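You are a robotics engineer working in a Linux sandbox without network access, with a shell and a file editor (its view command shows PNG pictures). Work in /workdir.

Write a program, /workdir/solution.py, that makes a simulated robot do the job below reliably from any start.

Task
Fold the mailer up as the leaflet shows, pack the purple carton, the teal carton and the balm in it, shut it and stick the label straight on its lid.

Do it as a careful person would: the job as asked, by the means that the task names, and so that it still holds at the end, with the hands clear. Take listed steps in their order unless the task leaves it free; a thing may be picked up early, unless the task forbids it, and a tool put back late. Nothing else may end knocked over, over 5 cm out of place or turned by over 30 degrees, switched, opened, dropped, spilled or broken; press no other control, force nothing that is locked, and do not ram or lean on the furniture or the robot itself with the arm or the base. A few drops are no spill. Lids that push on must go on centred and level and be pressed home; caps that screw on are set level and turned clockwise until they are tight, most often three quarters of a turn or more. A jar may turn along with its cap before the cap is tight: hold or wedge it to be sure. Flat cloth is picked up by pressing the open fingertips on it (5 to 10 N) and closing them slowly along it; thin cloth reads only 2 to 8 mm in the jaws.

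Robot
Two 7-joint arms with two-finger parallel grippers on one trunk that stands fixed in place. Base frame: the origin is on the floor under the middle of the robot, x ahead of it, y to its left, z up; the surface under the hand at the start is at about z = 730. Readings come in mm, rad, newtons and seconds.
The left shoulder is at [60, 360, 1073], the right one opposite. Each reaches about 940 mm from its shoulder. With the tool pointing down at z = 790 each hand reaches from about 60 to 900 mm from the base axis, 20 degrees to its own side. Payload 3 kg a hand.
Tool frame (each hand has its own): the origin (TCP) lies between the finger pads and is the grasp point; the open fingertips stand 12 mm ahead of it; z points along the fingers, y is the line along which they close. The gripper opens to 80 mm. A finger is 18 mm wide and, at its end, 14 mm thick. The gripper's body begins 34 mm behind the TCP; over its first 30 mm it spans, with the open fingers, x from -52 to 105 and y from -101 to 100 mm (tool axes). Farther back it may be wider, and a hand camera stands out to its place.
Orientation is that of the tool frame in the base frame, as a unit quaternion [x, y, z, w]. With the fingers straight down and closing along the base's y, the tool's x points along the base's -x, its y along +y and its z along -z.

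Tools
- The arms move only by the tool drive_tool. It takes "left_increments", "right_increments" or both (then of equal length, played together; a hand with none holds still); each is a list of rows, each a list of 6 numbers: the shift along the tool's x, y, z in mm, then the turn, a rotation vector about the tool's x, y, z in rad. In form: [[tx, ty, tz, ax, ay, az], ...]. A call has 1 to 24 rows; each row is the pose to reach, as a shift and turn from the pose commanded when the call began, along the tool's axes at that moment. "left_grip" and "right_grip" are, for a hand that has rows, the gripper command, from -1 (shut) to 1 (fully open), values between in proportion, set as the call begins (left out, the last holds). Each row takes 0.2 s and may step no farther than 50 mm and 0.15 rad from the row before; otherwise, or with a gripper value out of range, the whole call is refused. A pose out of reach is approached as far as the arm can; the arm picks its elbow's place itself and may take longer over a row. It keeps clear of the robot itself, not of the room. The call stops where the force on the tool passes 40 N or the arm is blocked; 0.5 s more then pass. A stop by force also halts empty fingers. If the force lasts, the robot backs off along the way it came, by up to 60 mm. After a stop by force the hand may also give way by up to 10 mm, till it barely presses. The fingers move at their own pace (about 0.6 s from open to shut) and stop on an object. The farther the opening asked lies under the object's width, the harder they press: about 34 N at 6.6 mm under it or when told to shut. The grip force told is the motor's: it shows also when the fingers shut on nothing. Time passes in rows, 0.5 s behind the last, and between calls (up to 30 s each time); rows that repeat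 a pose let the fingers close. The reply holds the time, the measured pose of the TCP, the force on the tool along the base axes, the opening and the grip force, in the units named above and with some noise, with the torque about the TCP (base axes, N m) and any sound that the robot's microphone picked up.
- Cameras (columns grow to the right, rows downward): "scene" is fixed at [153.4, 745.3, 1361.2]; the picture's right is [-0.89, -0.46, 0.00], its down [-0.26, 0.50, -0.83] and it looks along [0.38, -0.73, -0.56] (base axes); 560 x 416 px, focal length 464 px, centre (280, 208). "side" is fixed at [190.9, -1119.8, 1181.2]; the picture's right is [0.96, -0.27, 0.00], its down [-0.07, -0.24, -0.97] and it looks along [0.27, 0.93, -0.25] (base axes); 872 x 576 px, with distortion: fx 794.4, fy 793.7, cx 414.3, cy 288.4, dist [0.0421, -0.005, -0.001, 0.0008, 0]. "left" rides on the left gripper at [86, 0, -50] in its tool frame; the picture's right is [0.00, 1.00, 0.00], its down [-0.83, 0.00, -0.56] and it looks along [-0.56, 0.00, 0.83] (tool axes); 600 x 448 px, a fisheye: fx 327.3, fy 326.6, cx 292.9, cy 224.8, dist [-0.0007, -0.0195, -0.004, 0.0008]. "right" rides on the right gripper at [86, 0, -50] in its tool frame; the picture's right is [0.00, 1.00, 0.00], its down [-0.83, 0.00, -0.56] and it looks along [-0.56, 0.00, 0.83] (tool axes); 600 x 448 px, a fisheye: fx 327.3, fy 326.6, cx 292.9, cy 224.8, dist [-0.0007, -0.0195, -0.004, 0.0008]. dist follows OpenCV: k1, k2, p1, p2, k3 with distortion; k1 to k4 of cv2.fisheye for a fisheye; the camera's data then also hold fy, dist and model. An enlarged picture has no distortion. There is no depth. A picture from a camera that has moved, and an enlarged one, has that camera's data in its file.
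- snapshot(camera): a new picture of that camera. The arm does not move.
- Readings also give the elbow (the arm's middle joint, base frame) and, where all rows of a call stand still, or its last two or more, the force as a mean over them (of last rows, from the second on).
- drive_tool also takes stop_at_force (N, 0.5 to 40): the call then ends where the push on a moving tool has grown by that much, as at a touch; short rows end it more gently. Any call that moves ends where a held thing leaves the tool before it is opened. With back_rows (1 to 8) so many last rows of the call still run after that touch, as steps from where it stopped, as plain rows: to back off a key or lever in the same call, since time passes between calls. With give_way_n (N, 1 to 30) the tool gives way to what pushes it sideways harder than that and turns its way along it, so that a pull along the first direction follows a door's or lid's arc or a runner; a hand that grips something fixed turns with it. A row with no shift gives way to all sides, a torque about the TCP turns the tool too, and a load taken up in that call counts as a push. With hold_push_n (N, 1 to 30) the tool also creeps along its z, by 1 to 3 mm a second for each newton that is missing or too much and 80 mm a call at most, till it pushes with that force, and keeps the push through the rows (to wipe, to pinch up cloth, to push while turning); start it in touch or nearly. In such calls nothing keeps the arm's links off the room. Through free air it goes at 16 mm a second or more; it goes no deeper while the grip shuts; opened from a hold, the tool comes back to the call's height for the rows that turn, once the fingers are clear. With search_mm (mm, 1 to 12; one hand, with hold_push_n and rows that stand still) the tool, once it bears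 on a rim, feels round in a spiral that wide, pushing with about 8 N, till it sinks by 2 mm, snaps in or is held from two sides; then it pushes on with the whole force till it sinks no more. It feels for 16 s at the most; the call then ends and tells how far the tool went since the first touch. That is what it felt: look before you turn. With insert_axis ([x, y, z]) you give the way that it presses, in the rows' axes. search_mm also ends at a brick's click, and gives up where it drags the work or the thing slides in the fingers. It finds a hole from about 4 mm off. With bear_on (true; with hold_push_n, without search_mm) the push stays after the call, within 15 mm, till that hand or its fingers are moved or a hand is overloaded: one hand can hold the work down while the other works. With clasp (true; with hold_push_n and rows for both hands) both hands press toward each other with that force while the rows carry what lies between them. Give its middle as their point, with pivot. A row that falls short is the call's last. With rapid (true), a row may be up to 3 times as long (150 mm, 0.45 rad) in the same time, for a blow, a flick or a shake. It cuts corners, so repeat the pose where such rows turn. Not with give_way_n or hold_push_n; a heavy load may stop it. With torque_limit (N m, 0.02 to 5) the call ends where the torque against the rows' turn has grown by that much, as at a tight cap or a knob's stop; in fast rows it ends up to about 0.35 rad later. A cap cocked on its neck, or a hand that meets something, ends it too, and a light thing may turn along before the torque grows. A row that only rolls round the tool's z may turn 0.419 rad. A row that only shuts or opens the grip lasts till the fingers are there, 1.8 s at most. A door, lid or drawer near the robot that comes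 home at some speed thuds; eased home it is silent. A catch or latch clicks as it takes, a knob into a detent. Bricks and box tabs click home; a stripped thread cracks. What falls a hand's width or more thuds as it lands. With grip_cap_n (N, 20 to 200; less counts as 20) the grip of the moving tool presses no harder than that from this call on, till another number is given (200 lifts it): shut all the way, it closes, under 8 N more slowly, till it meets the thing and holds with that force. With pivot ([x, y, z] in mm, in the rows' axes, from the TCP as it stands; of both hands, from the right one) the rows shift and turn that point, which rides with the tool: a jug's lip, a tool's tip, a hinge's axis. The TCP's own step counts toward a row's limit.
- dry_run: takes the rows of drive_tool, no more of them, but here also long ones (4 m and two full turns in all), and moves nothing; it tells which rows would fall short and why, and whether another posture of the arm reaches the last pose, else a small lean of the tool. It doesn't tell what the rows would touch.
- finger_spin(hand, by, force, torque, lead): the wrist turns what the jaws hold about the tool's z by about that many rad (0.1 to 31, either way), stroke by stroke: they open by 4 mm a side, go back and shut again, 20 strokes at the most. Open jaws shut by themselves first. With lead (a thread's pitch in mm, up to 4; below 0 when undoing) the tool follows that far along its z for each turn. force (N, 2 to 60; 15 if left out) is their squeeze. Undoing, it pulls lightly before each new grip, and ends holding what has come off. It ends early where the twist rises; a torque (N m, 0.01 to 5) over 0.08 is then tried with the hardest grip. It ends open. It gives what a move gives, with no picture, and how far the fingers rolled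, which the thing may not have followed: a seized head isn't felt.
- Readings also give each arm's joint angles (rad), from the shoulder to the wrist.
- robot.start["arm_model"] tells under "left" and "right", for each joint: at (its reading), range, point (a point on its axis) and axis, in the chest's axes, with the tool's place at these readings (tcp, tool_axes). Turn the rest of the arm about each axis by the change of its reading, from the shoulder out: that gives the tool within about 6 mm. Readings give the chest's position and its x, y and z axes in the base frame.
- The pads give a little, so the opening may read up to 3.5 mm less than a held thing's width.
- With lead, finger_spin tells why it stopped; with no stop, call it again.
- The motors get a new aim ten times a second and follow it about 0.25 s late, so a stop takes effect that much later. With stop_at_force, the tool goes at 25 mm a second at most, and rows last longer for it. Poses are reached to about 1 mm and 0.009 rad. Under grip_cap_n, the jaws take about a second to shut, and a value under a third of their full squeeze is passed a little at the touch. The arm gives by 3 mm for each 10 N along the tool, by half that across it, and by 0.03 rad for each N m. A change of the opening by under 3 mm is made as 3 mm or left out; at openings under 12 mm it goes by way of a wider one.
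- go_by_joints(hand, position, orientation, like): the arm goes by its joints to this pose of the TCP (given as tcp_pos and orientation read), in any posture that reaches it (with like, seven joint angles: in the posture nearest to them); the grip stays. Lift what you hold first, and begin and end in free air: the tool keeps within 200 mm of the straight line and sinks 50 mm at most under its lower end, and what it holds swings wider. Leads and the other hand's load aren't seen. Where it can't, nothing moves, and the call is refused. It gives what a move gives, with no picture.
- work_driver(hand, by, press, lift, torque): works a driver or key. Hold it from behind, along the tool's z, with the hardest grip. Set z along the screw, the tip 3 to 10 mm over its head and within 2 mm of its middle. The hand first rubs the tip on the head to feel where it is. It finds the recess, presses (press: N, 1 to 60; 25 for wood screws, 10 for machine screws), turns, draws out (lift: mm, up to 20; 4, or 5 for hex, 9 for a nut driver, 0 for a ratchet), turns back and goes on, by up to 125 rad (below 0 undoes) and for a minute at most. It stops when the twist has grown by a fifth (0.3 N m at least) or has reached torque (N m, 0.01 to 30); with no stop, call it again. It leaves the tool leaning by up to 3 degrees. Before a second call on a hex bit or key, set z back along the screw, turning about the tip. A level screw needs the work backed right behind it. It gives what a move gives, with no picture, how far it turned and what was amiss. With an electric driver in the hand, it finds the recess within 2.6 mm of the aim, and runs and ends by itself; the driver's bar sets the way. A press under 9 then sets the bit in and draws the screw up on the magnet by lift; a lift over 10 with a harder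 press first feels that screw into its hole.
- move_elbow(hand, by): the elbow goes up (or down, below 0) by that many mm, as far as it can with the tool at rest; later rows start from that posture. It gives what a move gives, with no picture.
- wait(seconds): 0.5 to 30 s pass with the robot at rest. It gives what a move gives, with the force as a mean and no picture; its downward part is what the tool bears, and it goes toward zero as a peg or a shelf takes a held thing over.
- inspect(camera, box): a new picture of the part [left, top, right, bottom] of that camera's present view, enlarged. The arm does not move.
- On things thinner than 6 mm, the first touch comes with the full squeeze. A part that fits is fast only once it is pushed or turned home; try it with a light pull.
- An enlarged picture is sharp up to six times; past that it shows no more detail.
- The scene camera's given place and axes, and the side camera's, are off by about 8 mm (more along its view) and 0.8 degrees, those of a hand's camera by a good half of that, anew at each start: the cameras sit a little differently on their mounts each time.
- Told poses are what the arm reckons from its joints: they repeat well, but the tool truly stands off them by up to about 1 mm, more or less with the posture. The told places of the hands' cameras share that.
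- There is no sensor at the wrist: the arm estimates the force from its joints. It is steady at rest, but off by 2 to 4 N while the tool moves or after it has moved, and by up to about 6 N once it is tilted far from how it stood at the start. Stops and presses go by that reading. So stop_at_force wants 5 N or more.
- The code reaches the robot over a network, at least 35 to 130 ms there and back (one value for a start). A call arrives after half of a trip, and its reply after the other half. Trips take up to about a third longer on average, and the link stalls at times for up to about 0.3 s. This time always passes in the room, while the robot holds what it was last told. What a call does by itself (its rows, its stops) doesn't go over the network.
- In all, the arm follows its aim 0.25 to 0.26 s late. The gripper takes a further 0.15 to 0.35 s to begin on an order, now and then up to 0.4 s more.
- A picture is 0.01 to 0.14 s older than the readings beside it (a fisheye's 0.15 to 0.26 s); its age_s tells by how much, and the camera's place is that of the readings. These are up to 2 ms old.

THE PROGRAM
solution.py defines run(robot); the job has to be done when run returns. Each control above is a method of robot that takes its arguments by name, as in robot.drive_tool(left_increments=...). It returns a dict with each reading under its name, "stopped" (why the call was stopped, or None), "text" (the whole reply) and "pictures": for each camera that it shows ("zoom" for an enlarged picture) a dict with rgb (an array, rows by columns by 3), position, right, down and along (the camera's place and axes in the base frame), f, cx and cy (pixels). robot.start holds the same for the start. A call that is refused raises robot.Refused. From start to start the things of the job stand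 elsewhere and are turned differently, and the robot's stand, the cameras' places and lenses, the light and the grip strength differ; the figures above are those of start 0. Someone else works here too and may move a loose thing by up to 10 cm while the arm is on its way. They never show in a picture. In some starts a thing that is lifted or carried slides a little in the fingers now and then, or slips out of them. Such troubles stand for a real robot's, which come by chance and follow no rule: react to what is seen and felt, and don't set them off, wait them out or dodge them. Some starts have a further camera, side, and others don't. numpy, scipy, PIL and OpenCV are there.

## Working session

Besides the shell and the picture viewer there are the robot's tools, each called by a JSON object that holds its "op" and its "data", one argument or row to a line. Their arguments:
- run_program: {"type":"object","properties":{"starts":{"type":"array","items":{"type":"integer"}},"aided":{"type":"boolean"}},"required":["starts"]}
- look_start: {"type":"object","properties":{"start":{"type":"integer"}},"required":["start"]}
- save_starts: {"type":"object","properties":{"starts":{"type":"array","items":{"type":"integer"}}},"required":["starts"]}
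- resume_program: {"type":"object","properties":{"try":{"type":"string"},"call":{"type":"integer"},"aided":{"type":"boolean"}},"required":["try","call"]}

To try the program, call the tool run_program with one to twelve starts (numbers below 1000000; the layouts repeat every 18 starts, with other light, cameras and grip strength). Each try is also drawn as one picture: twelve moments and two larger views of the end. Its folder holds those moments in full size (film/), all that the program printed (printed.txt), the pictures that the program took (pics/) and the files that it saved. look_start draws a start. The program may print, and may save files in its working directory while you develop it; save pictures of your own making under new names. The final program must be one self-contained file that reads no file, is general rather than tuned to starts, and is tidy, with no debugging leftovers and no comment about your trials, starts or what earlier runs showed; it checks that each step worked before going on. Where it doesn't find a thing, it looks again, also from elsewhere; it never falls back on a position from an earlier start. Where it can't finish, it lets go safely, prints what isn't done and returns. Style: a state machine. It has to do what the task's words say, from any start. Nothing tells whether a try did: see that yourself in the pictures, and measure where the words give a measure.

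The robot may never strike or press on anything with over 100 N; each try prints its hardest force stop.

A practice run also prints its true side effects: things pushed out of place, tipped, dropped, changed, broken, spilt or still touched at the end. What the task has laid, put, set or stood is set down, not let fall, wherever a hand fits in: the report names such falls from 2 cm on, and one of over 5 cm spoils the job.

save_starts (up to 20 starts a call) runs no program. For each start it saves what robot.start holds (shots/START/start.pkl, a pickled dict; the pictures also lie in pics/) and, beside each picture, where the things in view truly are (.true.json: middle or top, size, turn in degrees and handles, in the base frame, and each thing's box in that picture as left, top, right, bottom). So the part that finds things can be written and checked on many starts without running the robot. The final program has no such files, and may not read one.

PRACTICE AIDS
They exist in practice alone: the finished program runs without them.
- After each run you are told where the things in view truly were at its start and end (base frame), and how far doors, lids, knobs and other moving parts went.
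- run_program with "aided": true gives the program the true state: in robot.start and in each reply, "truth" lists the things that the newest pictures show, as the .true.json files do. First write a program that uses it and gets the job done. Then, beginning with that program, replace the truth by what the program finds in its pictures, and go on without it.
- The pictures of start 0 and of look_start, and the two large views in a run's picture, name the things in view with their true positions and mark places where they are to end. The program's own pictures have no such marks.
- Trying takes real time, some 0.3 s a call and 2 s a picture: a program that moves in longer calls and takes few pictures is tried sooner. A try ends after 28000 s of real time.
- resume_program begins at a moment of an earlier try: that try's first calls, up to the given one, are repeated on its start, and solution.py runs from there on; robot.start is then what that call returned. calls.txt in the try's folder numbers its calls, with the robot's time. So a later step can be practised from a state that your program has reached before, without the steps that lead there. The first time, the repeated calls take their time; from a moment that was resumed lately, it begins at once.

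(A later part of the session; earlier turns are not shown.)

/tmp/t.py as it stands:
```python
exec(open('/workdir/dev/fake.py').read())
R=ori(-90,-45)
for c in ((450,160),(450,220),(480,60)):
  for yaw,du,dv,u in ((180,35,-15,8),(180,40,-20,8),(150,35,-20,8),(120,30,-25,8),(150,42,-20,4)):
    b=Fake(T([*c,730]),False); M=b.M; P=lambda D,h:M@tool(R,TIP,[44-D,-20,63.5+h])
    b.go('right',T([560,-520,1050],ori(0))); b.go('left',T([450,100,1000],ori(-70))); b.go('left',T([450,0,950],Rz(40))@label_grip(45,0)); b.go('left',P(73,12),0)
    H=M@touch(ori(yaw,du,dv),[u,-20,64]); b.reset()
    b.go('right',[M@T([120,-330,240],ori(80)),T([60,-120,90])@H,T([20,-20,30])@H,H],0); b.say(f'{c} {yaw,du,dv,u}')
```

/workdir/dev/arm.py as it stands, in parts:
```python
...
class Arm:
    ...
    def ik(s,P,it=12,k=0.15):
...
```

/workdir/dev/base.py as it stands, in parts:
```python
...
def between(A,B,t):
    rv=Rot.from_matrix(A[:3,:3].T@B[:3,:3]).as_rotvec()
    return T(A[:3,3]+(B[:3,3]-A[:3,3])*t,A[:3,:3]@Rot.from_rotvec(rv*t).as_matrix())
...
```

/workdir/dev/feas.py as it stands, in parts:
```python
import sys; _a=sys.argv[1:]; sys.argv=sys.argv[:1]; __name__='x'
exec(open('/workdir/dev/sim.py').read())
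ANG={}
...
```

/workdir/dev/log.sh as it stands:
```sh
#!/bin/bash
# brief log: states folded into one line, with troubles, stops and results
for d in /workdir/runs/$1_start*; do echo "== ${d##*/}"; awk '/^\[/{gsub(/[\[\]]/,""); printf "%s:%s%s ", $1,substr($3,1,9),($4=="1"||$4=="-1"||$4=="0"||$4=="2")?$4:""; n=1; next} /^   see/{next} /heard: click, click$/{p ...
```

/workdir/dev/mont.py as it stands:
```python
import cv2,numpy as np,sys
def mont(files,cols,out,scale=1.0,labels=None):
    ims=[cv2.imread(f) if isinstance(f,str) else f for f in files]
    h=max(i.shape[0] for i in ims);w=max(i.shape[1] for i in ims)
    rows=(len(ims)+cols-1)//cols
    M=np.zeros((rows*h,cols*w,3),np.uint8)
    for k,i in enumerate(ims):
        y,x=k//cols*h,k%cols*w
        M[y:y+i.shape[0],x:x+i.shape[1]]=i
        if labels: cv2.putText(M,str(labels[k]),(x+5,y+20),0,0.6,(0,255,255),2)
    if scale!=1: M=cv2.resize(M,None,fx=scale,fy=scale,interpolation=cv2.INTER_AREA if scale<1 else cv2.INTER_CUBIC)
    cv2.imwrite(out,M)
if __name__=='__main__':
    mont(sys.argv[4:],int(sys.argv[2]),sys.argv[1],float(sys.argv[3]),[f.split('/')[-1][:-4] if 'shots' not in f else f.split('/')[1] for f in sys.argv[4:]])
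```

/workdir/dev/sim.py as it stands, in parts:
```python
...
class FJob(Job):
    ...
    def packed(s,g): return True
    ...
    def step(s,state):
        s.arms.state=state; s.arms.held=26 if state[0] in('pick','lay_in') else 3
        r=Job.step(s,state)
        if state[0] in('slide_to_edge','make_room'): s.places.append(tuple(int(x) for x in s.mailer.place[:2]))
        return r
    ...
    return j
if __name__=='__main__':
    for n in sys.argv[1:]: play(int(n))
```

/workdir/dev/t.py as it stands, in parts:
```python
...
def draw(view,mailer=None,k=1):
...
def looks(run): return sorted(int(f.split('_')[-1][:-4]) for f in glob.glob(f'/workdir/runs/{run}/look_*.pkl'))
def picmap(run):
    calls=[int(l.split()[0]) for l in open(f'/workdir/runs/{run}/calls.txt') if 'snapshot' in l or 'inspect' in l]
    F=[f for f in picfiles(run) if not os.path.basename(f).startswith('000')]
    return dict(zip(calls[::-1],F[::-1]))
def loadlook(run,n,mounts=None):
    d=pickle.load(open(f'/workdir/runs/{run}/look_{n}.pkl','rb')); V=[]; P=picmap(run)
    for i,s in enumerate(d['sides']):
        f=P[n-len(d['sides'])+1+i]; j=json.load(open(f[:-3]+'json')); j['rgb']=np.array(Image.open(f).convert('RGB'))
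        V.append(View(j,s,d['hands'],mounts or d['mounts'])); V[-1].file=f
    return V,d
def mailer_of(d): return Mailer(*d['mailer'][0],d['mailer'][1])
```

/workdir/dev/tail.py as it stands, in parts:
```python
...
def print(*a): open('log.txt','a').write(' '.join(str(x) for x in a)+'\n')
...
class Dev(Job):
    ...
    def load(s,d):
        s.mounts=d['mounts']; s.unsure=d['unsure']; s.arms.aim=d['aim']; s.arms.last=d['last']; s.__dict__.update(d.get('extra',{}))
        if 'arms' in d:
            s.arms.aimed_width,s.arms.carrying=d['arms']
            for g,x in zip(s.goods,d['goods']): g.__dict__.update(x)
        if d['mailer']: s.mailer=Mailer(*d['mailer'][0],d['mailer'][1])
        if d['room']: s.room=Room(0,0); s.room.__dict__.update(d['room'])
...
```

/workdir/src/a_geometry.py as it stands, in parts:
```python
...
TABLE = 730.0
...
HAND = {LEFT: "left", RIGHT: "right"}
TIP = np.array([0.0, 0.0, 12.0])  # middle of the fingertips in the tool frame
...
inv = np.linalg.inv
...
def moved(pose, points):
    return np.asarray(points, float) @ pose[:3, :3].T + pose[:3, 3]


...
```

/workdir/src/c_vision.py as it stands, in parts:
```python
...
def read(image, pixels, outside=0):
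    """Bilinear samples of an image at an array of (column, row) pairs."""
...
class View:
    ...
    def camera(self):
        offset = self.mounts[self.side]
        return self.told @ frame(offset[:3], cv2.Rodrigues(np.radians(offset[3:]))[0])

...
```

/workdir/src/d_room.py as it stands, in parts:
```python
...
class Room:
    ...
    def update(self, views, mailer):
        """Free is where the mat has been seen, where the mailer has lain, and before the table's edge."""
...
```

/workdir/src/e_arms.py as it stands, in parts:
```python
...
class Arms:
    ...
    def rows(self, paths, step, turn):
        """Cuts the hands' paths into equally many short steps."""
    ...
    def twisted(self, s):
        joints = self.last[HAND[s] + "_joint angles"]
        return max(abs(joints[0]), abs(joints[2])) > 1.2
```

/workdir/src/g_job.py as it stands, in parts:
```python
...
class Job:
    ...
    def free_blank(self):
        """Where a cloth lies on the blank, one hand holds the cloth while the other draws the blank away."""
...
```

{"op": "run_program", "data": {
  "starts": [4,11,10,9],
  "aided": true
}}

```text
start 4: the program ran to its end; ended at 319 s after 246 calls; force stops 1, the hardest at 40 N; side effects: mani towel was pushed out of place; picture: runs/080_start4/film.png
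truly, at the start (base frame, mm): mailer middle [452.0, 220.0, 732.0], turned 18.0 degrees; purple carton middle [682.0, -126.0, 749.0], turned -138.0 degrees; mailer inside top [450.0, 223.0, 733.0], turned 18.0 degrees; teal carton middle [646.0, -82.0, 749.0], turned -140.0 degrees; balm middle [610.0, -39.0, 747.0], turned -143.0 degrees; label middle [395.0, -142.0, 805.0], turned -112.0 degrees; label feeder middle [430.0, -157.0, 767.0], turned -112.0 degrees; swatch stick middle [524.0, -318.0, 748.0], turned 89.0 degrees; swatch stick middle [558.0, -318.0, 748.0], turned 90.0 degrees; swatch stick middle [592.0, -318.0, 748.0], turned 91.0 degrees; mailer back wall middle [423.0, 308.0, 732.0], turned to 0.7 degrees (shut 90.0, open 0.0); goods board middle [646.0, -82.0, 733.0], turned -140.0 degrees; swatch stick middle [629.0, -318.0, 748.0], turned 89.0 degrees; mailer right outer wall middle [575.0, 259.0, 732.0], turned to -0.3 degrees (shut 90.0, open 0.0); mailer front wall middle [480.0, 131.0, 732.0], turned to -0.0 degrees (shut 90.0, open 0.0); stick rest middle [610.0, -320.0, 737.0], turned -90.0 degrees
truly, at the end (base frame, mm): mailer middle [449.0, 205.0, 732.0], turned -90.0 degrees; purple carton middle [682.0, -126.0, 749.0], turned -138.0 degrees; mailer inside top [453.0, 205.0, 733.0], turned -90.0 degrees; teal carton middle [646.0, -82.0, 749.0], turned -140.0 degrees; balm middle [610.0, -39.0, 747.0], turned -143.0 degrees; label middle [395.0, -142.0, 805.0], turned -112.0 degrees; mailer left inner wall middle [450.0, 404.0, 733.0], turned to 0.3 degrees (shut 90.0, open 0.0); mailer right inner wall middle [448.0, 6.0, 732.0], turned to 0.1 degrees (shut 90.0, open 0.0); mailer left front ear middle [380.0, 327.0, 761.0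], turned to -11.8 degrees (shut 90.0, open 0.0); mailer left wall top middle [450.0, 370.0, 732.0], turned to 0.4 degrees (shut 90.0, open 0.0); mailer right wall top middle [448.0, 40.0, 732.0], turned to 0.1 degrees (shut 90.0, open 0.0); mailer right front ear middle [378.0, 84.0, 761.0], turned to -11.8 degrees (shut 90.0, open 0.0); mailer left outer wall middle [449.0, 335.0, 732.0], turned to 0.5 degrees (shut 90.0, open 0.0); mailer left back ear middle [541.0, 327.0, 732.0], turned to 1.3 degrees (shut 90.0, open 0.0); mailer right outer wall middle [448.0, 75.0, 732.0], turned to -0.0 degrees (shut 90.0, open 0.0); mailer right back ear middle [540.0, 82.0, 732.0], turned to 0.0 degrees (shut 90.0, open 0.0)
truly, parts that move: mailer back wall turns from 90 (shut) to 0 (open) degrees: 0.7 at the start, -0 to 1 on the way, -0 at the end; mailer right outer wall turns from 90 (shut) to 0 (open) degrees: -0.3 at the start, -0.3 to 0.8 on the way, -0 at the end; mailer front wall turns from 90 (shut) to 0 (open) degrees: -0 at the start, -0 to 146.5 on the way, 85.5 at the end; mailer left back ear turns from 90 (shut) to 0 (open) degrees: 0 at the start, 0 to 1.5 on the way, 1.3 at the end; mailer lid turns from 90 (shut) to 0 (open) degrees: 1.2 at the start, 0 to 1.2 on the way, 0 at the end; mailer left outer wall turns from 90 (shut) to 0 (open) degrees: 0.2 at the start, 0 to 0.8 on the way, 0.5 at the end; mailer left lid wing turns from 90 (shut) to 0 (open) degrees: -0 at the start, -0.1 to 1 on the way, 0.9 at the end; mailer left wall top turns from 90 (shut) to 0 (open) degrees: -0 at the start, -0 to 0.4 on the way, 0.4 at the end

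start 11: the program ran to its end; ended at 482 s after 323 calls; force stops 4, the hardest at 65 N; side effects: mani towel was pushed out of place; picture: runs/080_start11/film.png
truly, at the start (base frame, mm): mailer middle [455.0, 212.0, 732.0], turned -98.0 degrees; purple carton middle [692.0, -166.0, 749.0], turned -89.0 degrees; mailer inside top [459.0, 212.0, 733.0], turned -98.0 degrees; teal carton middle [635.0, -164.0, 749.0], turned -91.0 degrees; balm middle [579.0, -163.0, 747.0], turned -94.0 degrees; label middle [354.0, -224.0, 805.0], turned -71.0 degrees; label feeder middle [389.0, -211.0, 767.0], turned -71.0 degrees; swatch stick middle [524.0, -368.0, 748.0], turned 89.0 degrees; swatch stick middle [558.0, -368.0, 748.0], turned 90.0 degrees; swatch stick middle [592.0, -368.0, 748.0], turned 91.0 degrees; goods board middle [635.0, -164.0, 733.0], turned -91.0 degrees; swatch stick middle [629.0, -368.0, 748.0], turned 89.0 degrees; stick rest middle [610.0, -370.0, 737.0], turned -90.0 degrees; swatch stick middle [663.0, -368.0, 748.0], turned 90.0 degrees; mailer back wall middle [547.0, 200.0, 732.0], turned to -0.2 degrees (shut 90.0, open 0.0); swatch stick middle [697.0, -368.0, 748.0], turned 91.0 degrees
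truly, at the end (base frame, mm): mailer middle [467.0, 127.0, 738.0], turned -91.0 degrees; purple carton middle [692.0, -166.0, 749.0], turned -89.0 degrees; mailer inside top [471.0, 127.0, 740.0], turned -91.0 degrees; teal carton middle [635.0, -164.0, 749.0], turned -91.0 degrees; balm middle [579.0, -163.0, 747.0], turned -94.0 degrees; label middle [354.0, -224.0, 805.0], turned -71.0 degrees; mailer right inner wall middle [465.0, -53.0, 789.0], turned to 0.3 degrees (shut 90.0, open 0.0); mailer left inner wall middle [469.0, 326.0, 755.0], turned to 0.4 degrees (shut 90.0, open 0.0); mailer right wall top middle [465.0, -26.0, 769.0], turned to 0.9 degrees (shut 90.0, open 0.0); pink towel middle [497.0, 322.0, 746.0], its own corners [[529.0, 159.0, 733.0], [366.0, 324.0, 733.0], [377.0, 292.0, 734.0], [569.0, 220.0, 749.0]], 31% lying open; mailer left wall top middle [468.0, 292.0, 751.0], turned to 0.7 degrees (shut 90.0, open 0.0); mailer left back ear middle [516.0, 223.0, 784.0], turned to 81.5 degrees (shut 90.0, open 0.0); mailer right back ear middle [514.0, 25.0, 770.0], turned to 80.5 degrees (shut 90.0, open 0.0); mailer left front ear middle [431.0, 225.0, 777.0], turned to 79.7 degrees (shut 90.0, open 0.0); label feeder middle [389.0, -211.0, 767.0], turned -71.0 degrees; mailer left outer wall middle [468.0, 257.0, 748.0], turned to 1.1 degrees (shut 90.0, open 0.0)
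truly, parts that move: mailer back wall turns from 90 (shut) to 0 (open) degrees: -0.2 at the start, -0.2 to 137.7 on the way, 67.2 at the end; mailer front wall turns from 90 (shut) to 0 (open) degrees: 0 at the start, 0 to 146.1 on the way, 85.8 at the end; mailer left front ear turns from 90 (shut) to 0 (open) degrees: -0 at the start, -11.3 to 136.5 on the way, 79.7 at the end; mailer left outer wall turns from 90 (shut) to 0 (open) degrees: 1.4 at the start, -5.2 to 7.6 on the way, 1.1 at the end; mailer right inner wall turns from 90 (shut) to 0 (open) degrees: 0.1 at the start, 0 to 0.9 on the way, 0.3 at the end; mailer left wall top turns from 90 (shut) to 0 (open) degrees: 1.5 at the start, -3.8 to 4.2 on the way, 0.7 at the end; mailer left inner wall turns from 90 (shut) to 0 (open) degrees: 1.3 at the start, -3.4 to 3.2 on the way, 0.4 at the end; mailer right wall top turns from 90 (shut) to 0 (open) degrees: 0.1 at the start, -0.2 to 0.9 on the way, 0.9 at the end

start 10: the program ran to its end; ended at 648 s after 382 calls; force stops 3, the hardest at 50 N; side effects: none; picture: runs/080_start10/film.png
truly, at the start (base frame, mm): mailer middle [491.0, 289.0, 732.0], turned -101.0 degrees; purple carton middle [719.0, -14.0, 749.0], turned -94.0 degrees; mailer inside top [495.0, 289.0, 733.0], turned -101.0 degrees; teal carton middle [662.0, -8.0, 749.0], turned -96.0 degrees; balm middle [606.0, -2.0, 747.0], turned -99.0 degrees; label middle [366.0, -79.0, 805.0], turned -95.0 degrees; mailer front wall middle [400.0, 307.0, 732.0], turned to 0.0 degrees (shut 90.0, open 0.0); mailer left front ear middle [425.0, 427.0, 732.0], turned to -0.0 degrees (shut 90.0, open 0.0); mailer left outer wall middle [516.0, 417.0, 732.0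], turned to -0.0 degrees (shut 90.0, open 0.0); mailer back wall middle [583.0, 272.0, 732.0], turned to -0.0 degrees (shut 90.0, open 0.0); mailer left wall top middle [523.0, 451.0, 732.0], turned to 0.7 degrees (shut 90.0, open 0.0); mailer right front ear middle [378.0, 187.0, 732.0], turned to -0.0 degrees (shut 90.0, open 0.0); mailer right outer wall middle [466.0, 162.0, 732.0], turned to 0.1 degrees (shut 90.0, open 0.0); mailer left back ear middle [605.0, 392.0, 732.0], turned to -0.0 degrees (shut 90.0, open 0.0); mailer left inner wall middle [530.0, 485.0, 732.0], turned to 0.6 degrees (shut 90.0, open 0.0); mailer right wall top middle [460.0, 128.0, 732.0], turned to -0.0 degrees (shut 90.0, open 0.0)
truly, at the end (base frame, mm): mailer middle [483.0, 251.0, 731.0], turned -87.0 degrees; purple carton middle [719.0, -14.0, 749.0], turned -94.0 degrees; mailer inside top [487.0, 251.0, 733.0], turned -87.0 degrees; teal carton middle [662.0, -8.0, 749.0], turned -96.0 degrees; balm middle [606.0, -2.0, 747.0], turned -99.0 degrees; label middle [366.0, -79.0, 805.0], turned -95.0 degrees; mailer left front ear middle [441.0, 348.0, 764.0], turned to 81.3 degrees (shut 90.0, open 0.0); mailer left inner wall middle [475.0, 429.0, 793.0], turned to 1.0 degrees (shut 90.0, open 0.0); mailer front wall middle [419.0, 248.0, 763.0], turned to 84.5 degrees (shut 90.0, open 0.0); mailer left wall top middle [476.0, 402.0, 772.0], turned to 0.9 degrees (shut 90.0, open 0.0); mailer left outer wall middle [478.0, 374.0, 751.0], turned to 37.0 degrees (shut 90.0, open 0.0); mailer left back ear middle [527.0, 352.0, 770.0], turned to 80.9 degrees (shut 90.0, open 0.0); mailer back wall middle [557.0, 254.0, 760.0], turned to 66.2 degrees (shut 90.0, open 0.0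); mailer right front ear middle [450.0, 151.0, 764.0], turned to 82.0 degrees (shut 90.0, open 0.0); mailer left lid wing middle [631.0, 344.0, 794.0], turned to 90.2 degrees (shut 90.0, open 0.0); mailer right back ear middle [536.0, 154.0, 770.0], turned to 81.8 degrees (shut 90.0, open 0.0)
truly, parts that move: mailer front wall turns from 90 (shut) to 0 (open) degrees: 0 at the start, 0 to 143.9 on the way, 84.5 at the end; mailer left front ear turns from 90 (shut) to 0 (open) degrees: -0 at the start, -7.7 to 139.2 on the way, 81.3 at the end; mailer left outer wall turns from 90 (shut) to 0 (open) degrees: -0 at the start, -0 to 76 on the way, 37 at the end; mailer back wall turns from 90 (shut) to 0 (open) degrees: -0 at the start, -0 to 140.2 on the way, 66.2 at the end; mailer left wall top turns from 90 (shut) to 0 (open) degrees: 0.7 at the start, -0.2 to 1.2 on the way, 0.9 at the end; mailer right front ear turns from 90 (shut) to 0 (open) degrees: -0 at the start, -20.9 to 136.1 on the way, 82 at the end; mailer right outer wall turns from 90 (shut) to 0 (open) degrees: 0.1 at the start, -3.3 to 90.4 on the way, 48.9 at the end; mailer left back ear turns from 90 (shut) to 0 (open) degrees: -0 at the start, -11.3 to 140.2 on the way, 80.9 at the end

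start 9: the program ran to its end; ended at 875 s after 546 calls; force stops 3, the hardest at 44 N; side effects: none; picture: runs/080_start9/film.png
truly, at the start (base frame, mm): mailer middle [472.0, 238.0, 732.0], turned -53.0 degrees; purple carton middle [651.0, -127.0, 749.0], turned -143.0 degrees; mailer inside top [475.0, 241.0, 733.0], turned -53.0 degrees; teal carton middle [619.0, -80.0, 749.0], turned -145.0 degrees; balm middle [587.0, -34.0, 747.0], turned -148.0 degrees; label middle [354.0, -116.0, 805.0], turned -94.0 degrees; label feeder middle [392.0, -119.0, 767.0], turned -94.0 degrees; goods board middle [619.0, -80.0, 733.0], turned -145.0 degrees; swatch stick middle [524.0, -318.0, 748.0], turned 89.0 degrees; swatch stick middle [558.0, -318.0, 748.0], turned 90.0 degrees; swatch stick middle [591.0, -318.0, 748.0], turned 91.0 degrees; mailer back wall middle [546.0, 294.0, 732.0], turned to 0.0 degrees (shut 90.0, open 0.0); mailer left outer wall middle [394.0, 343.0, 732.0], turned to -0.0 degrees (shut 90.0, open 0.0); mailer front wall middle [397.0, 183.0, 732.0], turned to -0.0 degrees (shut 90.0, open 0.0); swatch stick middle [629.0, -318.0, 748.0], turned 89.0 degrees; mailer left back ear middle [472.0, 391.0, 732.0], turned to -0.0 degrees (shut 90.0, open 0.0)
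truly, at the end (base frame, mm): mailer middle [326.0, 196.0, 731.0], turned -146.0 degrees; purple carton middle [653.0, -128.0, 749.0], turned -142.0 degrees; mailer inside top [328.0, 193.0, 733.0], turned -146.0 degrees; teal carton middle [620.0, -81.0, 749.0], turned -145.0 degrees; balm middle [587.0, -36.0, 747.0], turned -148.0 degrees; label middle [354.0, -116.0, 805.0], turned -94.0 degrees; mailer tuck flap middle [445.0, 21.0, 800.0], turned to 0.3 degrees (shut 90.0, open 0.0); mailer right lid wing middle [326.0, 45.0, 820.0], turned to 94.7 degrees (shut 90.0, open 0.0); mailer lid middle [396.0, 93.0, 797.0], turned to -85.4 degrees (shut 90.0, open 0.0); mailer left inner wall middle [486.0, 305.0, 759.0], turned to 7.7 degrees (shut 90.0, open 0.0); label feeder middle [392.0, -119.0, 767.0], turned -94.0 degrees; mailer left lid wing middle [468.0, 142.0, 820.0], turned to 89.2 degrees (shut 90.0, open 0.0); mailer left front ear middle [389.0, 280.0, 762.0], turned to 80.1 degrees (shut 90.0, open 0.0); mailer left wall top middle [461.0, 288.0, 743.0], turned to 10.7 degrees (shut 90.0, open 0.0); mailer left back ear middle [437.0, 225.0, 763.0], turned to 60.7 degrees (shut 90.0, open 0.0); mailer left outer wall middle [433.0, 269.0, 737.0], turned to 9.7 degrees (shut 90.0, open 0.0)
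truly, parts that move: mailer back wall turns from 90 (shut) to 0 (open) degrees: 0 at the start, 0 to 139.7 on the way, 87.4 at the end; mailer left outer wall turns from 90 (shut) to 0 (open) degrees: -0 at the start, -15.8 to 75.6 on the way, 9.7 at the end; mailer front wall turns from 90 (shut) to 0 (open) degrees: -0 at the start, -0 to 144.6 on the way, 90.4 at the end; mailer left back ear turns from 90 (shut) to 0 (open) degrees: -0 at the start, -10.2 to 122.3 on the way, 60.7 at the end; mailer left front ear turns from 90 (shut) to 0 (open) degrees: -0 at the start, -8.8 to 136.7 on the way, 80.1 at the end; mailer left wall top turns from 90 (shut) to 0 (open) degrees: 0 at the start, -0.1 to 17.5 on the way, 10.7 at the end; mailer left inner wall turns from 90 (shut) to 0 (open) degrees: 0 at the start, -0.1 to 25.7 on the way, 7.7 at the end; mailer right front ear turns from 90 (shut) to 0 (open) degrees: 0 at the start, -22.6 to 139 on the way, 89.6 at the end
```

```bash
cd /workdir && sed -i 's/print substr(\$0,1,190)/gsub(/the force on the tool passed its limit at/,"F"); gsub(/ \\(the readings are.*/,""); gsub(/, approached as far as the arm can/,""); print substr($0,1,170)/' dev/log.sh && dev/log.sh 080 | grep -v "the arm was stopped"; for s in 4 11; do awk '$1>=17 && $1<=30' runs/080_start$s/moves.txt | cut -c1-200; done
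```

```text
17 19 free_blank 197  L[272 -139 110] F[-1 1 2] w30.4 R[17 24 90] F[0 1 1] w80.0
18 20 pictures 72 
21 22 free_blank 198  L[272 -139 51] F[-2 1 1] w30.4 R[16 24 11] F[1 2 2] w80.0
22 25 free_blank 199  L[272 -140 21] F[-2 0 4] w29.6 stopped in row 14 (left hand): the force on the tool changed by as much as was asked; the commanded pose now lies on the row's line, as far along a
23 26 free_blank 200  R[16 23 3] F[-1 4 8] w80.0
24 31 free_blank 201  R[-82 79 3] F[4 -1 9] w80.0
25 33 free_blank 203  L[372 -194 110] F[-1 0 -1] w29.6 R[15 24 89] F[0 1 0] w80.0
26 36 withdraw 94  L[221 -91 259] F[-2 -2 1] w80.0 R[-160 30 260] F[-1 1 2] w80.0
27 37 pictures 72 
30 41 drag 230  L[161 -6 89] F[-3 0 2] w39.8 R[-100 7 90] F[0 0 0] w40.0
17 21 free_blank 197  L[25 278 110] F[0 -1 0] w29.9 R[37 -43 90] F[0 1 2] w79.9
18 22 pictures 72 
21 23 free_blank 198  L[25 278 50] F[-1 1 1] w29.9 R[37 -43 10] F[-1 0 0] w79.9
22 27 free_blank 199  L[26 278 19] F[-1 0 4] w29.9 stopped in row 16 (left hand): the force on the tool changed by as much as was asked; the commanded pose now lies on the row's line, as far along as 
23 28 free_blank 200  R[37 -43 2] F[-2 -1 7] w79.9
24 33 free_blank 201  R[-16 -136 3] F[2 3 6] w79.6
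25 35 free_blank 203  L[77 372 107] F[0 0 0] w29.9 R[36 -43 89] F[0 1 0] w79.9
26 37 withdraw 94  L[34 201 258] F[-1 -1 1] w79.9 R[84 -195 260] F[1 1 -1] w79.9
27 38 pictures 72 
30 42 drag 230  L[19 129 89] F[0 0 1] w40.0 R[39 -130 89] F[-2 1 1] w40.0sed: -e expression #1, char 33: unknown option to 's'
```

```bash
cd /workdir && cat > dev/seq.py <<'EOF'
"seq.py run hand from to [step] : top-down views of a run's looks"
exec(open('/workdir/dev/t.py').read())
ims=[];L=[]
for spec in sys.argv[1:]:
    run,a,b=spec.split(':')
    for n in looks(run):
        if int(a)<=n<=int(b):
            V,d=loadlook(run,n)
            if V[0].camera[2,3]<TABLE+250: continue
            ims.append(draw(V[0],mailer_of(d) if d['mailer'] else None)[60:,40:560]); L.append(f'{run[4:]} {n}')
mont(ims,5,'v/a.png',.72,L)
EOF
python dev/seq.py 080_start4:14:110 080_start11:14:100
```

```text
(no output)
```

View /workdir/v/a.png

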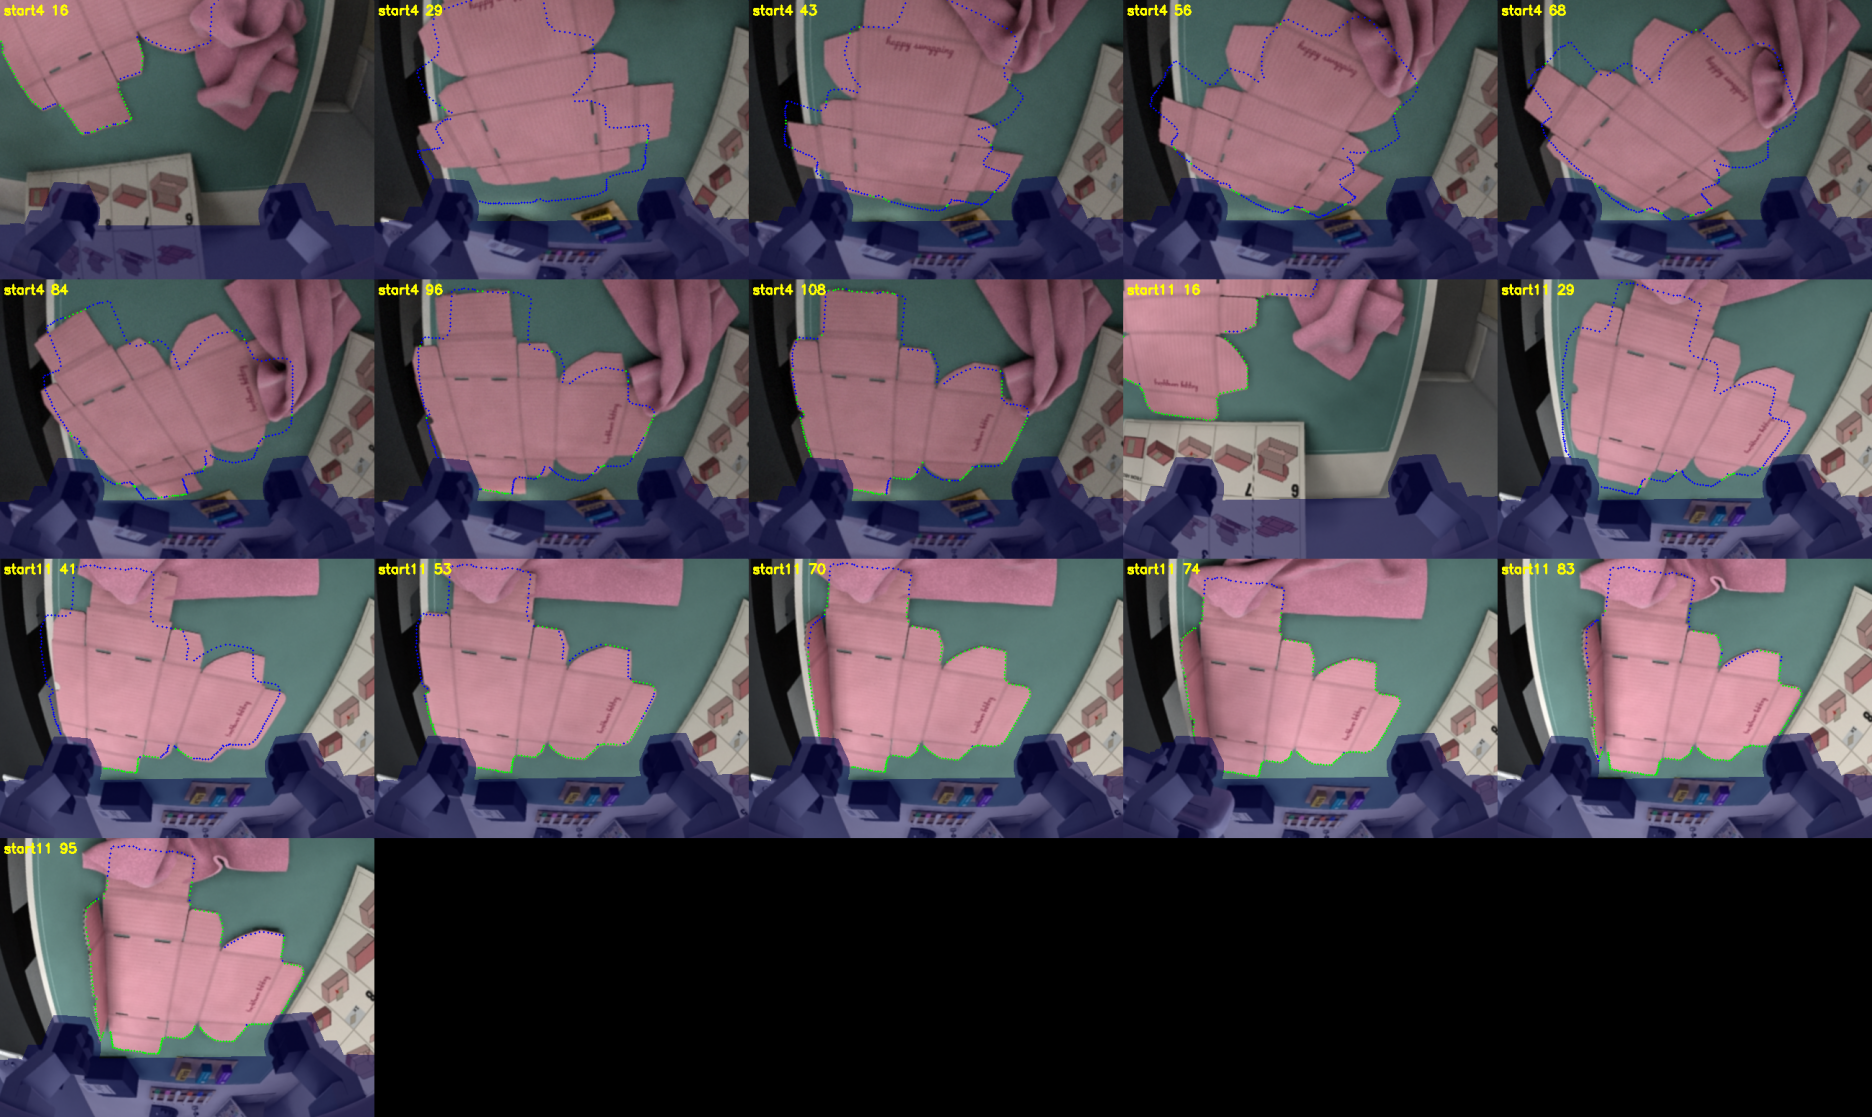

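```bash
cd /workdir && cat > dev/log.sh <<'EOF'
#!/usr/bin/env python
"brief log: states folded into one line, with troubles, stops and results"
import sys,glob,re
for d in sorted(glob.glob(f'/workdir/runs/{sys.argv[1]}*' if '_' not in sys.argv[1] else f'/workdir/runs/{sys.argv[1]}')):
    o='== '+d.split('/')[-1]+' '; last=''
    for l in open(d+'/log.txt').read().split('\n'):
        if l.startswith('['): w=l[1:].split(); last=f"{w[0]}:{w[2]}{w[3] if len(w)==4 else ''} "; o+=last*('-v' in sys.argv); continue
        if re.match(r'   (see|shot|edge|contrast)|.*packed.*True|.*the arm was stopped|.*click, click$|.*free_blank.*as much as|$',l): continue
        for a,b in(('the force on the tool passed its limit at','F'),(r' \(the readings are.*',''),(', approached as far as the arm can',''),('stopped in ','')): l=re.sub(a,b,l)
        o+=('\n' if re.match(r'   !|\w+:',l) else ' | ')+('' if '-v' in sys.argv else last)+l.strip()[:150]; last=''
    print(o)
EOF
dev/log.sh 080_start10 -v; dev/log.sh 080_start9 -v; grep -A3 free_blank runs/080_start{9,10}/log.txt | cut -c1-150
```

```text
== 080_start10 0:survey 16:free_blank 29:slide_to_edge 53:fold_front 70:make_room 83:fold_wings 108:fold_back 
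! 117 fold_back 340 row 21 (right hand): F 40 N
! 120 fold_back 340 row 5 (right hand): F 49 N
! 123 fold_back 340 row 3 (right hand): F 50 N133:fold_back 152:make_room 165:fold_ears-1 195:fold_ears1 225:crease_side-1 242:crease_side1 264:make_room 264:roll_side-1 
! 272 roll_side 430 right hand out of reach: row 19 (row 19: the arm would meet the other arm; short by 5.0 mm and 0.0 rad)
roll_side: a pose is out of reach
! 276 release 45 right hand out of reach: row 1 (row 1: the arm would meet the other arm; short by 25.0 mm and 0.0 rad)
! 277 release 47 right hand out of reach: row 1284:roll_side-1 
! 292 roll_side 430 right hand out of reach: row 19 (row 19: the arm would meet the other arm; short by 9.0 mm and 0.017 rad)
roll_side: a pose is out of reach
! 296 release 45 right hand out of reach: row 1 (row 1: the arm would meet the other arm; short by 25.0 mm and 0.0 rad)
! 297 release 47 right hand out of reach: row 1304:roll_side-1 
! 312 roll_side 430 right hand out of reach: row 18 (row 18: the arm would meet the other arm; short by 7.0 mm and 0.017 rad)
roll_side: a pose is out of reach
! 316 release 45 right hand out of reach: row 1 (row 1: the arm would meet the other arm; short by 25.0 mm and 0.0 rad)
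! 317 release 47 right hand out of reach: row 1324:roll_side-1 
! 332 roll_side 430 right hand out of reach: row 18 (row 18: the arm would meet the other arm; short by 8.0 mm and 0.017 rad)
roll_side: a pose is out of reach
! 336 release 45 right hand out of reach: row 1 (row 1: the arm would meet the other arm; short by 10.0 mm and 0.0 rad)
! 337 release 47 right hand out of reach: row 1344:roll_side-1 
! 352 roll_side 430 right hand out of reach: row 18 (row 18: the arm would meet the other arm; short by 5.0 mm and 0.0 rad)
roll_side: a pose is out of reach
! 356 release 45 right hand out of reach: row 1 (row 1: the arm would meet the other arm; short by 17.0 mm and 0.0 rad)
! 357 release 47 right hand out of reach: row 1364:roll_side-1 
! 372 roll_side 430 right hand out of reach: row 19 (row 19: the arm would meet the other arm; short by 7.0 mm and 0.017 rad)
roll_side: a pose is out of reach
! 376 release 45 right hand out of reach: row 1 (row 1: the arm would meet the other arm; short by 25.0 mm and 0.0 rad)
! 377 release 47 right hand out of reach: row 1 | Not done: roll side, and the steps after it. | towel [] [[558.0, 584.0, 750.0]] | END [382 648s/1213]
== 080_start9 0:survey 16:free_blank 29:slide_to_edge 65:fold_front 82:make_room 95:fold_wings 120:fold_back 
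! 129 fold_back 340 row 21 (right hand): F 40 N
! 132 fold_back 340 row 2 (right hand): F 44 N
! 134 fold_back 340 row 8 (right hand): F 44 N144:fold_back 163:make_room 176:fold_ears-1 206:fold_ears1 
! 226 twist_ear 382 left hand out of reach: row 24 (row 24: the arm would meet the other arm; short by 4.0 mm and 0.105 rad)
fold_ears: a pose is out of reach238:fold_ears1 238:crease_side-1 
! 247 crease_side 402 left hand out of reach: row 17 (row 17: joint 1 at its end (1 is at the shoulder); short by 4.0 mm and 0.035 rad) the left forea
crease_side: a pose is out of reach
! 251 release 45 left hand out of reach: row 1 (row 1: joint 1 at its end (1 is at the shoulder); short by 21.0 mm and 0.0 rad)
! 252 release 47 left hand out of reach: row 1257:crease_side-1 257:crease_side1 276:make_room 289:roll_side-1 324:roll_side1 
roll_side: a side wall is not locked360:roll_side1 
roll_side: a side wall is not locked396:roll_side1 
roll_side: a side wall is not locked433:roll_side1 
roll_side: a side wall is not locked470:roll_side1 
roll_side: a side wall is not locked509:roll_side1 
roll_side: a side wall is not locked | Not done: roll side, and the steps after it. | towel [] [[509.0, 534.0, 749.0]] | END [546 874s/1741]
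runs/080_start9/log.txt:[16 14s/20] free_blank
runs/080_start9/log.txt:   ! 22 free_blank 199 stopped in row 19 (left hand): the force on the tool changed by as much as was asked; the commanded pos
runs/080_start9/log.txt-   see 29 [419.2 173.6 38.1] s0.98 d0.4 err[-0.8 -0.4 0.1]
runs/080_start9/log.txt-[29 39s/110] slide_to_edge
runs/080_start9/log.txt-   see 41 [392.0 199.4 20.5] s0.95 d0.4 err[-2.0 0.4 -0.5]
--
runs/080_start10/log.txt:[16 16s/22] free_blank
runs/080_start10/log.txt:   ! 22 free_blank 199 stopped in row 17 (left hand): the force on the tool changed by as much as was asked; the commanded po
runs/080_start10/log.txt-   see 29 [453.0 261.2 -11.4] s0.99 d0.3 err[-1.0 1.2 -0.4]
runs/080_start10/log.txt-[29 40s/111] slide_to_edge
runs/080_start10/log.txt-   see 41 [414.6 235.8 -3.2] s0.94 d0.3 err[-0.4 1.8 -0.2]
```

```bash
cd /workdir && m(){ awk -v a=$2 -v b=$3 '$1>=a && $1<=b && $3!="pictures"' runs/$1/moves.txt | sed 's/the force on the tool passed its limit at/F/; s/ (the readings.*//; s/, approached as far as the arm can//' | cut -c1-${4:-190}; echo; }; declare -f m > dev/m.sh; m 080_start10 108 146; m 080_start10 264 277; m 080_start9 222 228; m 080_start9 240 247 330; grep see runs/080_start10/log.txt | sed -n '7,16p'
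```

```text
109 164 fold_back 334  L[177 87 103] F[-1 0 -1] w39.8 R[-18 -42 104] F[2 -2 1] w79.9
113 167 fold_back 335  L[177 86 23] F[0 -1 0] w39.8 R[-18 -41 15] F[0 1 0] w79.9
114 168 fold_back 336  L[177 86 23] F[0 0 0] w2.9
115 169 fold_back 337  R[-18 -41 11] F[0 0 1] w79.9
116 171 fold_back 337  R[-18 -42 4] F[2 -1 17] w79.7
117 175 fold_back 340  L[124 88 89] F[1 0 -2] w2.9 stopped in row 21 (right hand): F 40 N
118 177 fold_back 340  R[-19 -41 4] F[-2 -1 28] w79.7
119 179 fold_back 340  L[111 89 92] F[14 4 7] w2.9
120 181 fold_back 340  L[98 89 91] F[-3 -3 -5] w2.9 stopped in row 5 (right hand): F 49 N
121 182 fold_back 340  R[-19 -40 4] F[4 4 24] w79.9
122 185 fold_back 340  L[89 90 83] F[21 5 13] w3.6
123 186 fold_back 340  L[82 91 79] F[1 -1 -2] w2.9 stopped in row 3 (right hand): F 50 N
126 187 release 41  L[81 91 79] F[1 -2 0] w30.0
127 189 release 45  L[100 92 188] F[-1 -1 0] w30.0
128 190 release 41  R[-22 -42 4] F[0 -1 2] w79.9
129 192 release 45  R[-28 -43 187] F[2 1 -1] w79.9
130 195 withdraw 94  L[38 200 260] F[0 -2 0] w79.9 R[40 -199 260] F[0 1 0] w79.9
134 202 fold_back 334  L[176 87 108] F[0 -1 0] w40.1 R[-18 -42 103] F[0 0 0] w79.9
138 205 fold_back 335  L[175 88 27] F[-1 -1 0] w40.1 R[-17 -42 13] F[1 1 1] w79.9
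139 206 fold_back 336  L[176 87 27] F[-1 0 0] w2.9
140 207 fold_back 337  R[-18 -42 9] F[0 0 2] w79.9
141 209 fold_back 337  R[-18 -42 4] F[2 -3 22] w79.9
142 214 fold_back 340  L[82 88 78] F[3 5 5] w2.9
143 216 fold_back 340  L[63 88 60] F[6 3 14] w2.9
144 223 fold_back 341 
145 226 fold_back 342  L[112 88 84] F[0 1 -3] w2.9
146 227 fold_back 343  L[112 87 85] F[0 -1 0] w30.0

265 465 roll_side 425  L[-62 66 109] F[0 -1 0] w43.7 R[0 -228 146] F[1 1 0] w0.0
269 469 roll_side 426  L[-62 66 39] F[-1 -1 0] w43.7 R[0 -227 66] F[1 -1 2] w0.0
270 470 roll_side 427  L[-62 65 39] F[-1 -2 1] w2.9
271 471 roll_side 428  L[-62 66 38] F[-1 -2 3] w2.9
272 475 roll_side 430  R[1 -116 118] F[-1 -3 0] w0.0 right hand out of reach: row 19 (row 19: the arm would meet the other arm; short by 5.0 mm and 0.0 rad)
275 477 release 41  R[1 -116 118] F[-1 -4 0] w29.8
276 478 release 45  R[1 -116 118] F[-1 -4 0] w29.8 right hand out of reach: row 1 (row 1: the arm would meet the other arm; short by 25.0 mm and 0.0 rad)
277 479 release 47  R[1 -116 118] F[-1 -4 0] w29.8 right hand out of reach: row 1

222 358 twist_ear 385  L[-33 98 121] F[-1 -1 0] w23.7 q[-1.236, -0.335, 1.555, 2.759, 0.792, 0.457, -0.311]
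223 362 twist_ear 378  L[72 129 113] F[0 0 -2] w59.8 q[-2.297, -0.487, 2.276, 2.199, 0.679, 1.031, -2.054]
224 363 twist_ear 379  L[71 128 39] F[1 1 -2] w59.8 q[-2.351, -0.684, 2.365, 2.159, 0.874, 0.972, -2.183]
225 365 twist_ear 380  L[71 129 38] F[-1 0 -2] w3.0 q[-2.353, -0.684, 2.365, 2.161, 0.876, 0.97, -2.185]
226 371 twist_ear 382  L[34 79 42] F[4 6 0] w3.0 q[-2.035, -0.536, 2.44, 2.513, 0.908, 0.222, 0.159] left hand out of reach: row 24 (row 24: the arm would meet the other arm; short by 4.0 mm

240 394 crease_side 397  L[-63 45 107] F[1 0 -1] w40.0 q[1.578, -0.129, -1.389, 2.859, -0.559, 0.269, -0.841]
244 397 crease_side 398  L[-62 45 28] F[-1 1 -1] w40.0 q[2.628, -0.394, -2.578, 2.677, -1.367, 0.211, -0.211]
245 398 crease_side 399  L[-62 45 18] F[-1 1 4] w40.0 q[2.583, -0.457, -2.546, 2.648, -1.477, 0.246, -0.131]
246 399 crease_side 400  L[-62 45 18] F[0 0 7] w3.0 q[2.581, -0.457, -2.545, 2.648, -1.48, 0.244, -0.127]
247 403 crease_side 402  L[-63 -56 136] F[-3 -5 -8] w3.0 q[2.85, -1.503, -1.684, 2.026, -1.422, 2.576, 0.192] left hand out of reach: row 17 (row 17: joint 1 at its end (1 is at the shoulder); short by 4.0 mm and 0.035 rad) the left forearm leant on something, up to 12 N

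   see 108 [467.8 228.9 -0.2] s0.98 d0.4 err[-0.2 0.9 -0.2] lw=94 rw=94
   see 133 [412.2 228.5 2.4] s0.86 d0.4 err[-0.8 1.5 0.4] TILT9 B=7 L=-9
   see 152 [411.0 230.3 2.6] s0.96 d0.4 err[-0.0 1.3 -0.4] B=72 L=-87
   see 165 [479.7 245.1 0.3] s0.97 d0.4 err[-0.3 1.1 0.3]
   see 195 [478.6 245.0 0.3] s0.95 d0.3 err[-0.4 1.0 0.3] rfe=80/80 rbe=80/82
   see 225 [478.3 246.1 0.2] s0.97 d0.3 err[-0.7 1.1 0.2] lfe=82/81 lbe=79/82
   see 242 [479.5 247.6 0.6] s0.95 d0.3 err[-0.5 1.6 -0.4] ro=38/39
   see 251 [479.4 247.6 0.6] s0.94 d0.3 err[-0.6 1.6 -0.4]
   see 264 [482.3 247.0 1.0] s0.98 d0.4 err[-0.7 1.0 -0.0] lo=40/40
   see 284 [482.7 248.1 1.3] s0.95 d0.4 err[-0.3 1.1 0.3] rbe=89/82 ro=47/47
```

```bash
cd /workdir && cat > dev/shots.py <<'EOF'
"shots.py run:call,call ... : montage of pictures by call number"
exec(open('/workdir/dev/t.py').read())
ims=[];L=[];cols=3;k=1
for spec in sys.argv[1:]:
    if spec[0]=='c': cols=int(spec[1:]); continue
    if spec[0]=='k': k=float(spec[1:]); continue
    run,ns=spec.split(':'); P=picmap(run)
    for n in ns.split(','):
        if int(n) not in P: continue
        im=cv2.imread(P[int(n)])
        if 'side' in P[int(n)]: im=im[20:468,130:730]
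        ims.append(im); L.append(f'{run[4:]} {n}')
mont(ims,cols,'v/a.png',k,L)
EOF
grep shot runs/080_start10/log.txt | head -3;  grep shot runs/080_start9/log.txt | head -5; sed -n 124,127p runs/080_start10/calls.txt
```

```text
   shot 125
   shot 274
   shot 294
   shot 136
   shot 228
   shot 249
   shot 354
   shot 392
124 185.9 s snapshot
125 186.0 s snapshot
126 187.2 s drive_tool
127 188.8 s drive_tool
```

```bash
cd /workdir && ls runs/080_start9 | grep -v "^look\|^state"; head -c 600 runs/080_start9/calls.txt; cat > /tmp/q.py <<'EOF'
import sys; sys.argv=['x']
exec(open('/workdir/dev/sim.py').read().replace("__name__=='__main__'","False"))
import arm
np.set_printoptions(precision=2)
def replay(run,n,k):
    d=pickle.load(open(f'runs/{run}/state_{n}.pkl','rb')); j=FJob(int(run.split('start')[1])%18); A=j.arms
    j.mailer=mailer_of(d); A.aim=dict(d['aim'])
    for s in HAND: A.A[s].q=np.array(d['last'][HAND[s]+'_joint angles'])
    print(k,A.A[1].q)
    def drive(rows,w,o):
        for r in rows:
            for s in r: A.A[s].ik(between(A.aim[s],r[s],.5),6,k); A.A[s].ik(r[s],6,k)
            A.aim.update(r)
        if 1 in rows[0]: print('  ',np.round(moved(inv(j.mailer.pose)@A.aim[1],TIP)),A.A[1].q)
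        A.w.update({k:v for k,v in w.items() if v is not None})
    A.drive=drive; j.step(d['state'])
replay('080_start9',238,0); replay('080_start9',206,0)
EOF
python /tmp/q.py
```

```text
calls.txt
film
film.png
log.txt
moves.txt
pics
printed.txt
solution.py
1 1.4 s drive_tool
2 2.5 s wait
3 2.5 s snapshot
4 2.6 s snapshot
5 5.5 s drive_tool
6 6.5 s wait
7 6.6 s snapshot
8 6.7 s snapshot
9 9.8 s drive_tool
10 10.9 s wait
11 11.0 s snapshot
12 11.1 s snapshot
13 13.1 s drive_tool
14 14.1 s wait
15 14.2 s snapshot
16 14.3 s snapshot
17 20.4 s drive_tool
18 21.5 s wait
19 21.6 s snapshot
20 21.7 s snapshot
21 22.7 s drive_tool
22 27.1 s drive_tool
23 28.4 s drive_tool
24 33.4 s drive_tool
25 35.2 s drive_tool
26 38.3 s drive_tool
27 39.4 s wait
28 39.5 s snapshot
29 39.6 s snapshot
30 43.8 s drive_tool
31 44.9 s wait
32 45.0 s snapshot
33 45.0 s snap0 [ 1.18 -0.56 -1.23  2.44 -0.63  1.01 -1.02]
   [-63.  45. 107.] [ 1.58 -0.13 -1.39  2.86 -0.57  0.27 -0.84]
   [-63.  45.  29.] [ 2.73 -0.37 -2.67  2.69 -1.32  0.17 -0.24]
   [-63.  45.  17.] [ 2.77 -0.41 -2.72  2.65 -1.42  0.17 -0.15]
   [-63.  45.  17.] [ 2.77 -0.41 -2.72  2.65 -1.42  0.17 -0.15]
   [-63. -89. 143.] [ 2.86 -1.62 -1.7   1.8  -1.41  2.84  0.25]
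   [-63.  45.  17.] [ 1.62 -1.73 -1.93  2.7  -2.03  1.54 -0.36]
   [-63.  45.  17.] [ 1.62 -1.73 -1.93  2.7  -2.03  1.54 -0.36]
   [-66.  45. 117.] [ 1.62 -1.73 -1.61  2.77 -1.74  1.68 -0.33]
   [-66.  45. 188.] [ 1.68 -1.73 -1.37  2.74 -1.53  1.77 -0.31]
   [ 40. 200. 260.] [ 0.   -0.19 -0.1   2.48 -0.03  0.85 -1.47]
0 [-0.9  -0.26  0.8   2.46  0.24  0.88 -1.67]
   [-55. 128. 115.] [-1.22 -0.45  1.53  2.81  1.01  0.53  0.7 ]
   [-55. 128.  40.] [-1.82 -0.5   2.2   2.7   1.37  0.38  0.42]
   [-55. 128.  40.] [-1.82 -0.5   2.2   2.7   1.37  0.38  0.42]
   [-40.  71.  41.] [-1.99 -0.39  2.45  2.68  1.1   0.25 -1.37]
   [-42.  69.  41.] [-2.   -0.38  2.47  2.68  1.09  0.24 -1.45]
   [-30.  99.  42.] [-1.91 -0.46  2.31  2.65  1.21  0.33 -0.62]
   [-30.  99.  42.] [-1.91 -0.46  2.31  2.65  1.21  0.33 -0.62]
   [-32.  99. 122.] [-1.22 -0.29  1.53  2.77  0.71  0.43 -0.25]
   [ 72. 129. 114.] [-1.07  0.63  1.06  2.23 -0.43  0.92 -1.27]
   [ 72. 129.  39.] [-0.93  0.77  0.88  2.19 -0.56  0.8  -1.22]
   [ 72. 129.  39.] [-0.93  0.77  0.88  2.19 -0.56  0.8  -1.22]
   [37. 74. 41.] [ 0.5   0.38 -0.3   2.56 -0.29  0.15  1.17]
   [42. 69. 41.] [ 0.57  0.39 -0.34  2.52 -0.23  0.22  1.34]
   [30. 99. 42.] [-0.05  0.36  0.07  2.62 -0.5   0.01  0.41]
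   [30. 99. 42.] [-0.05  0.36  0.07  2.62 -0.5   0.01  0.41]
   [ 24.  99. 121.] [-0.38  0.08  0.48  2.7  -0.14  0.21  0.12]
   [ 38. 200. 260.] [-0.34 -0.19  0.24  2.47  0.06  0.86 -1.54]
```

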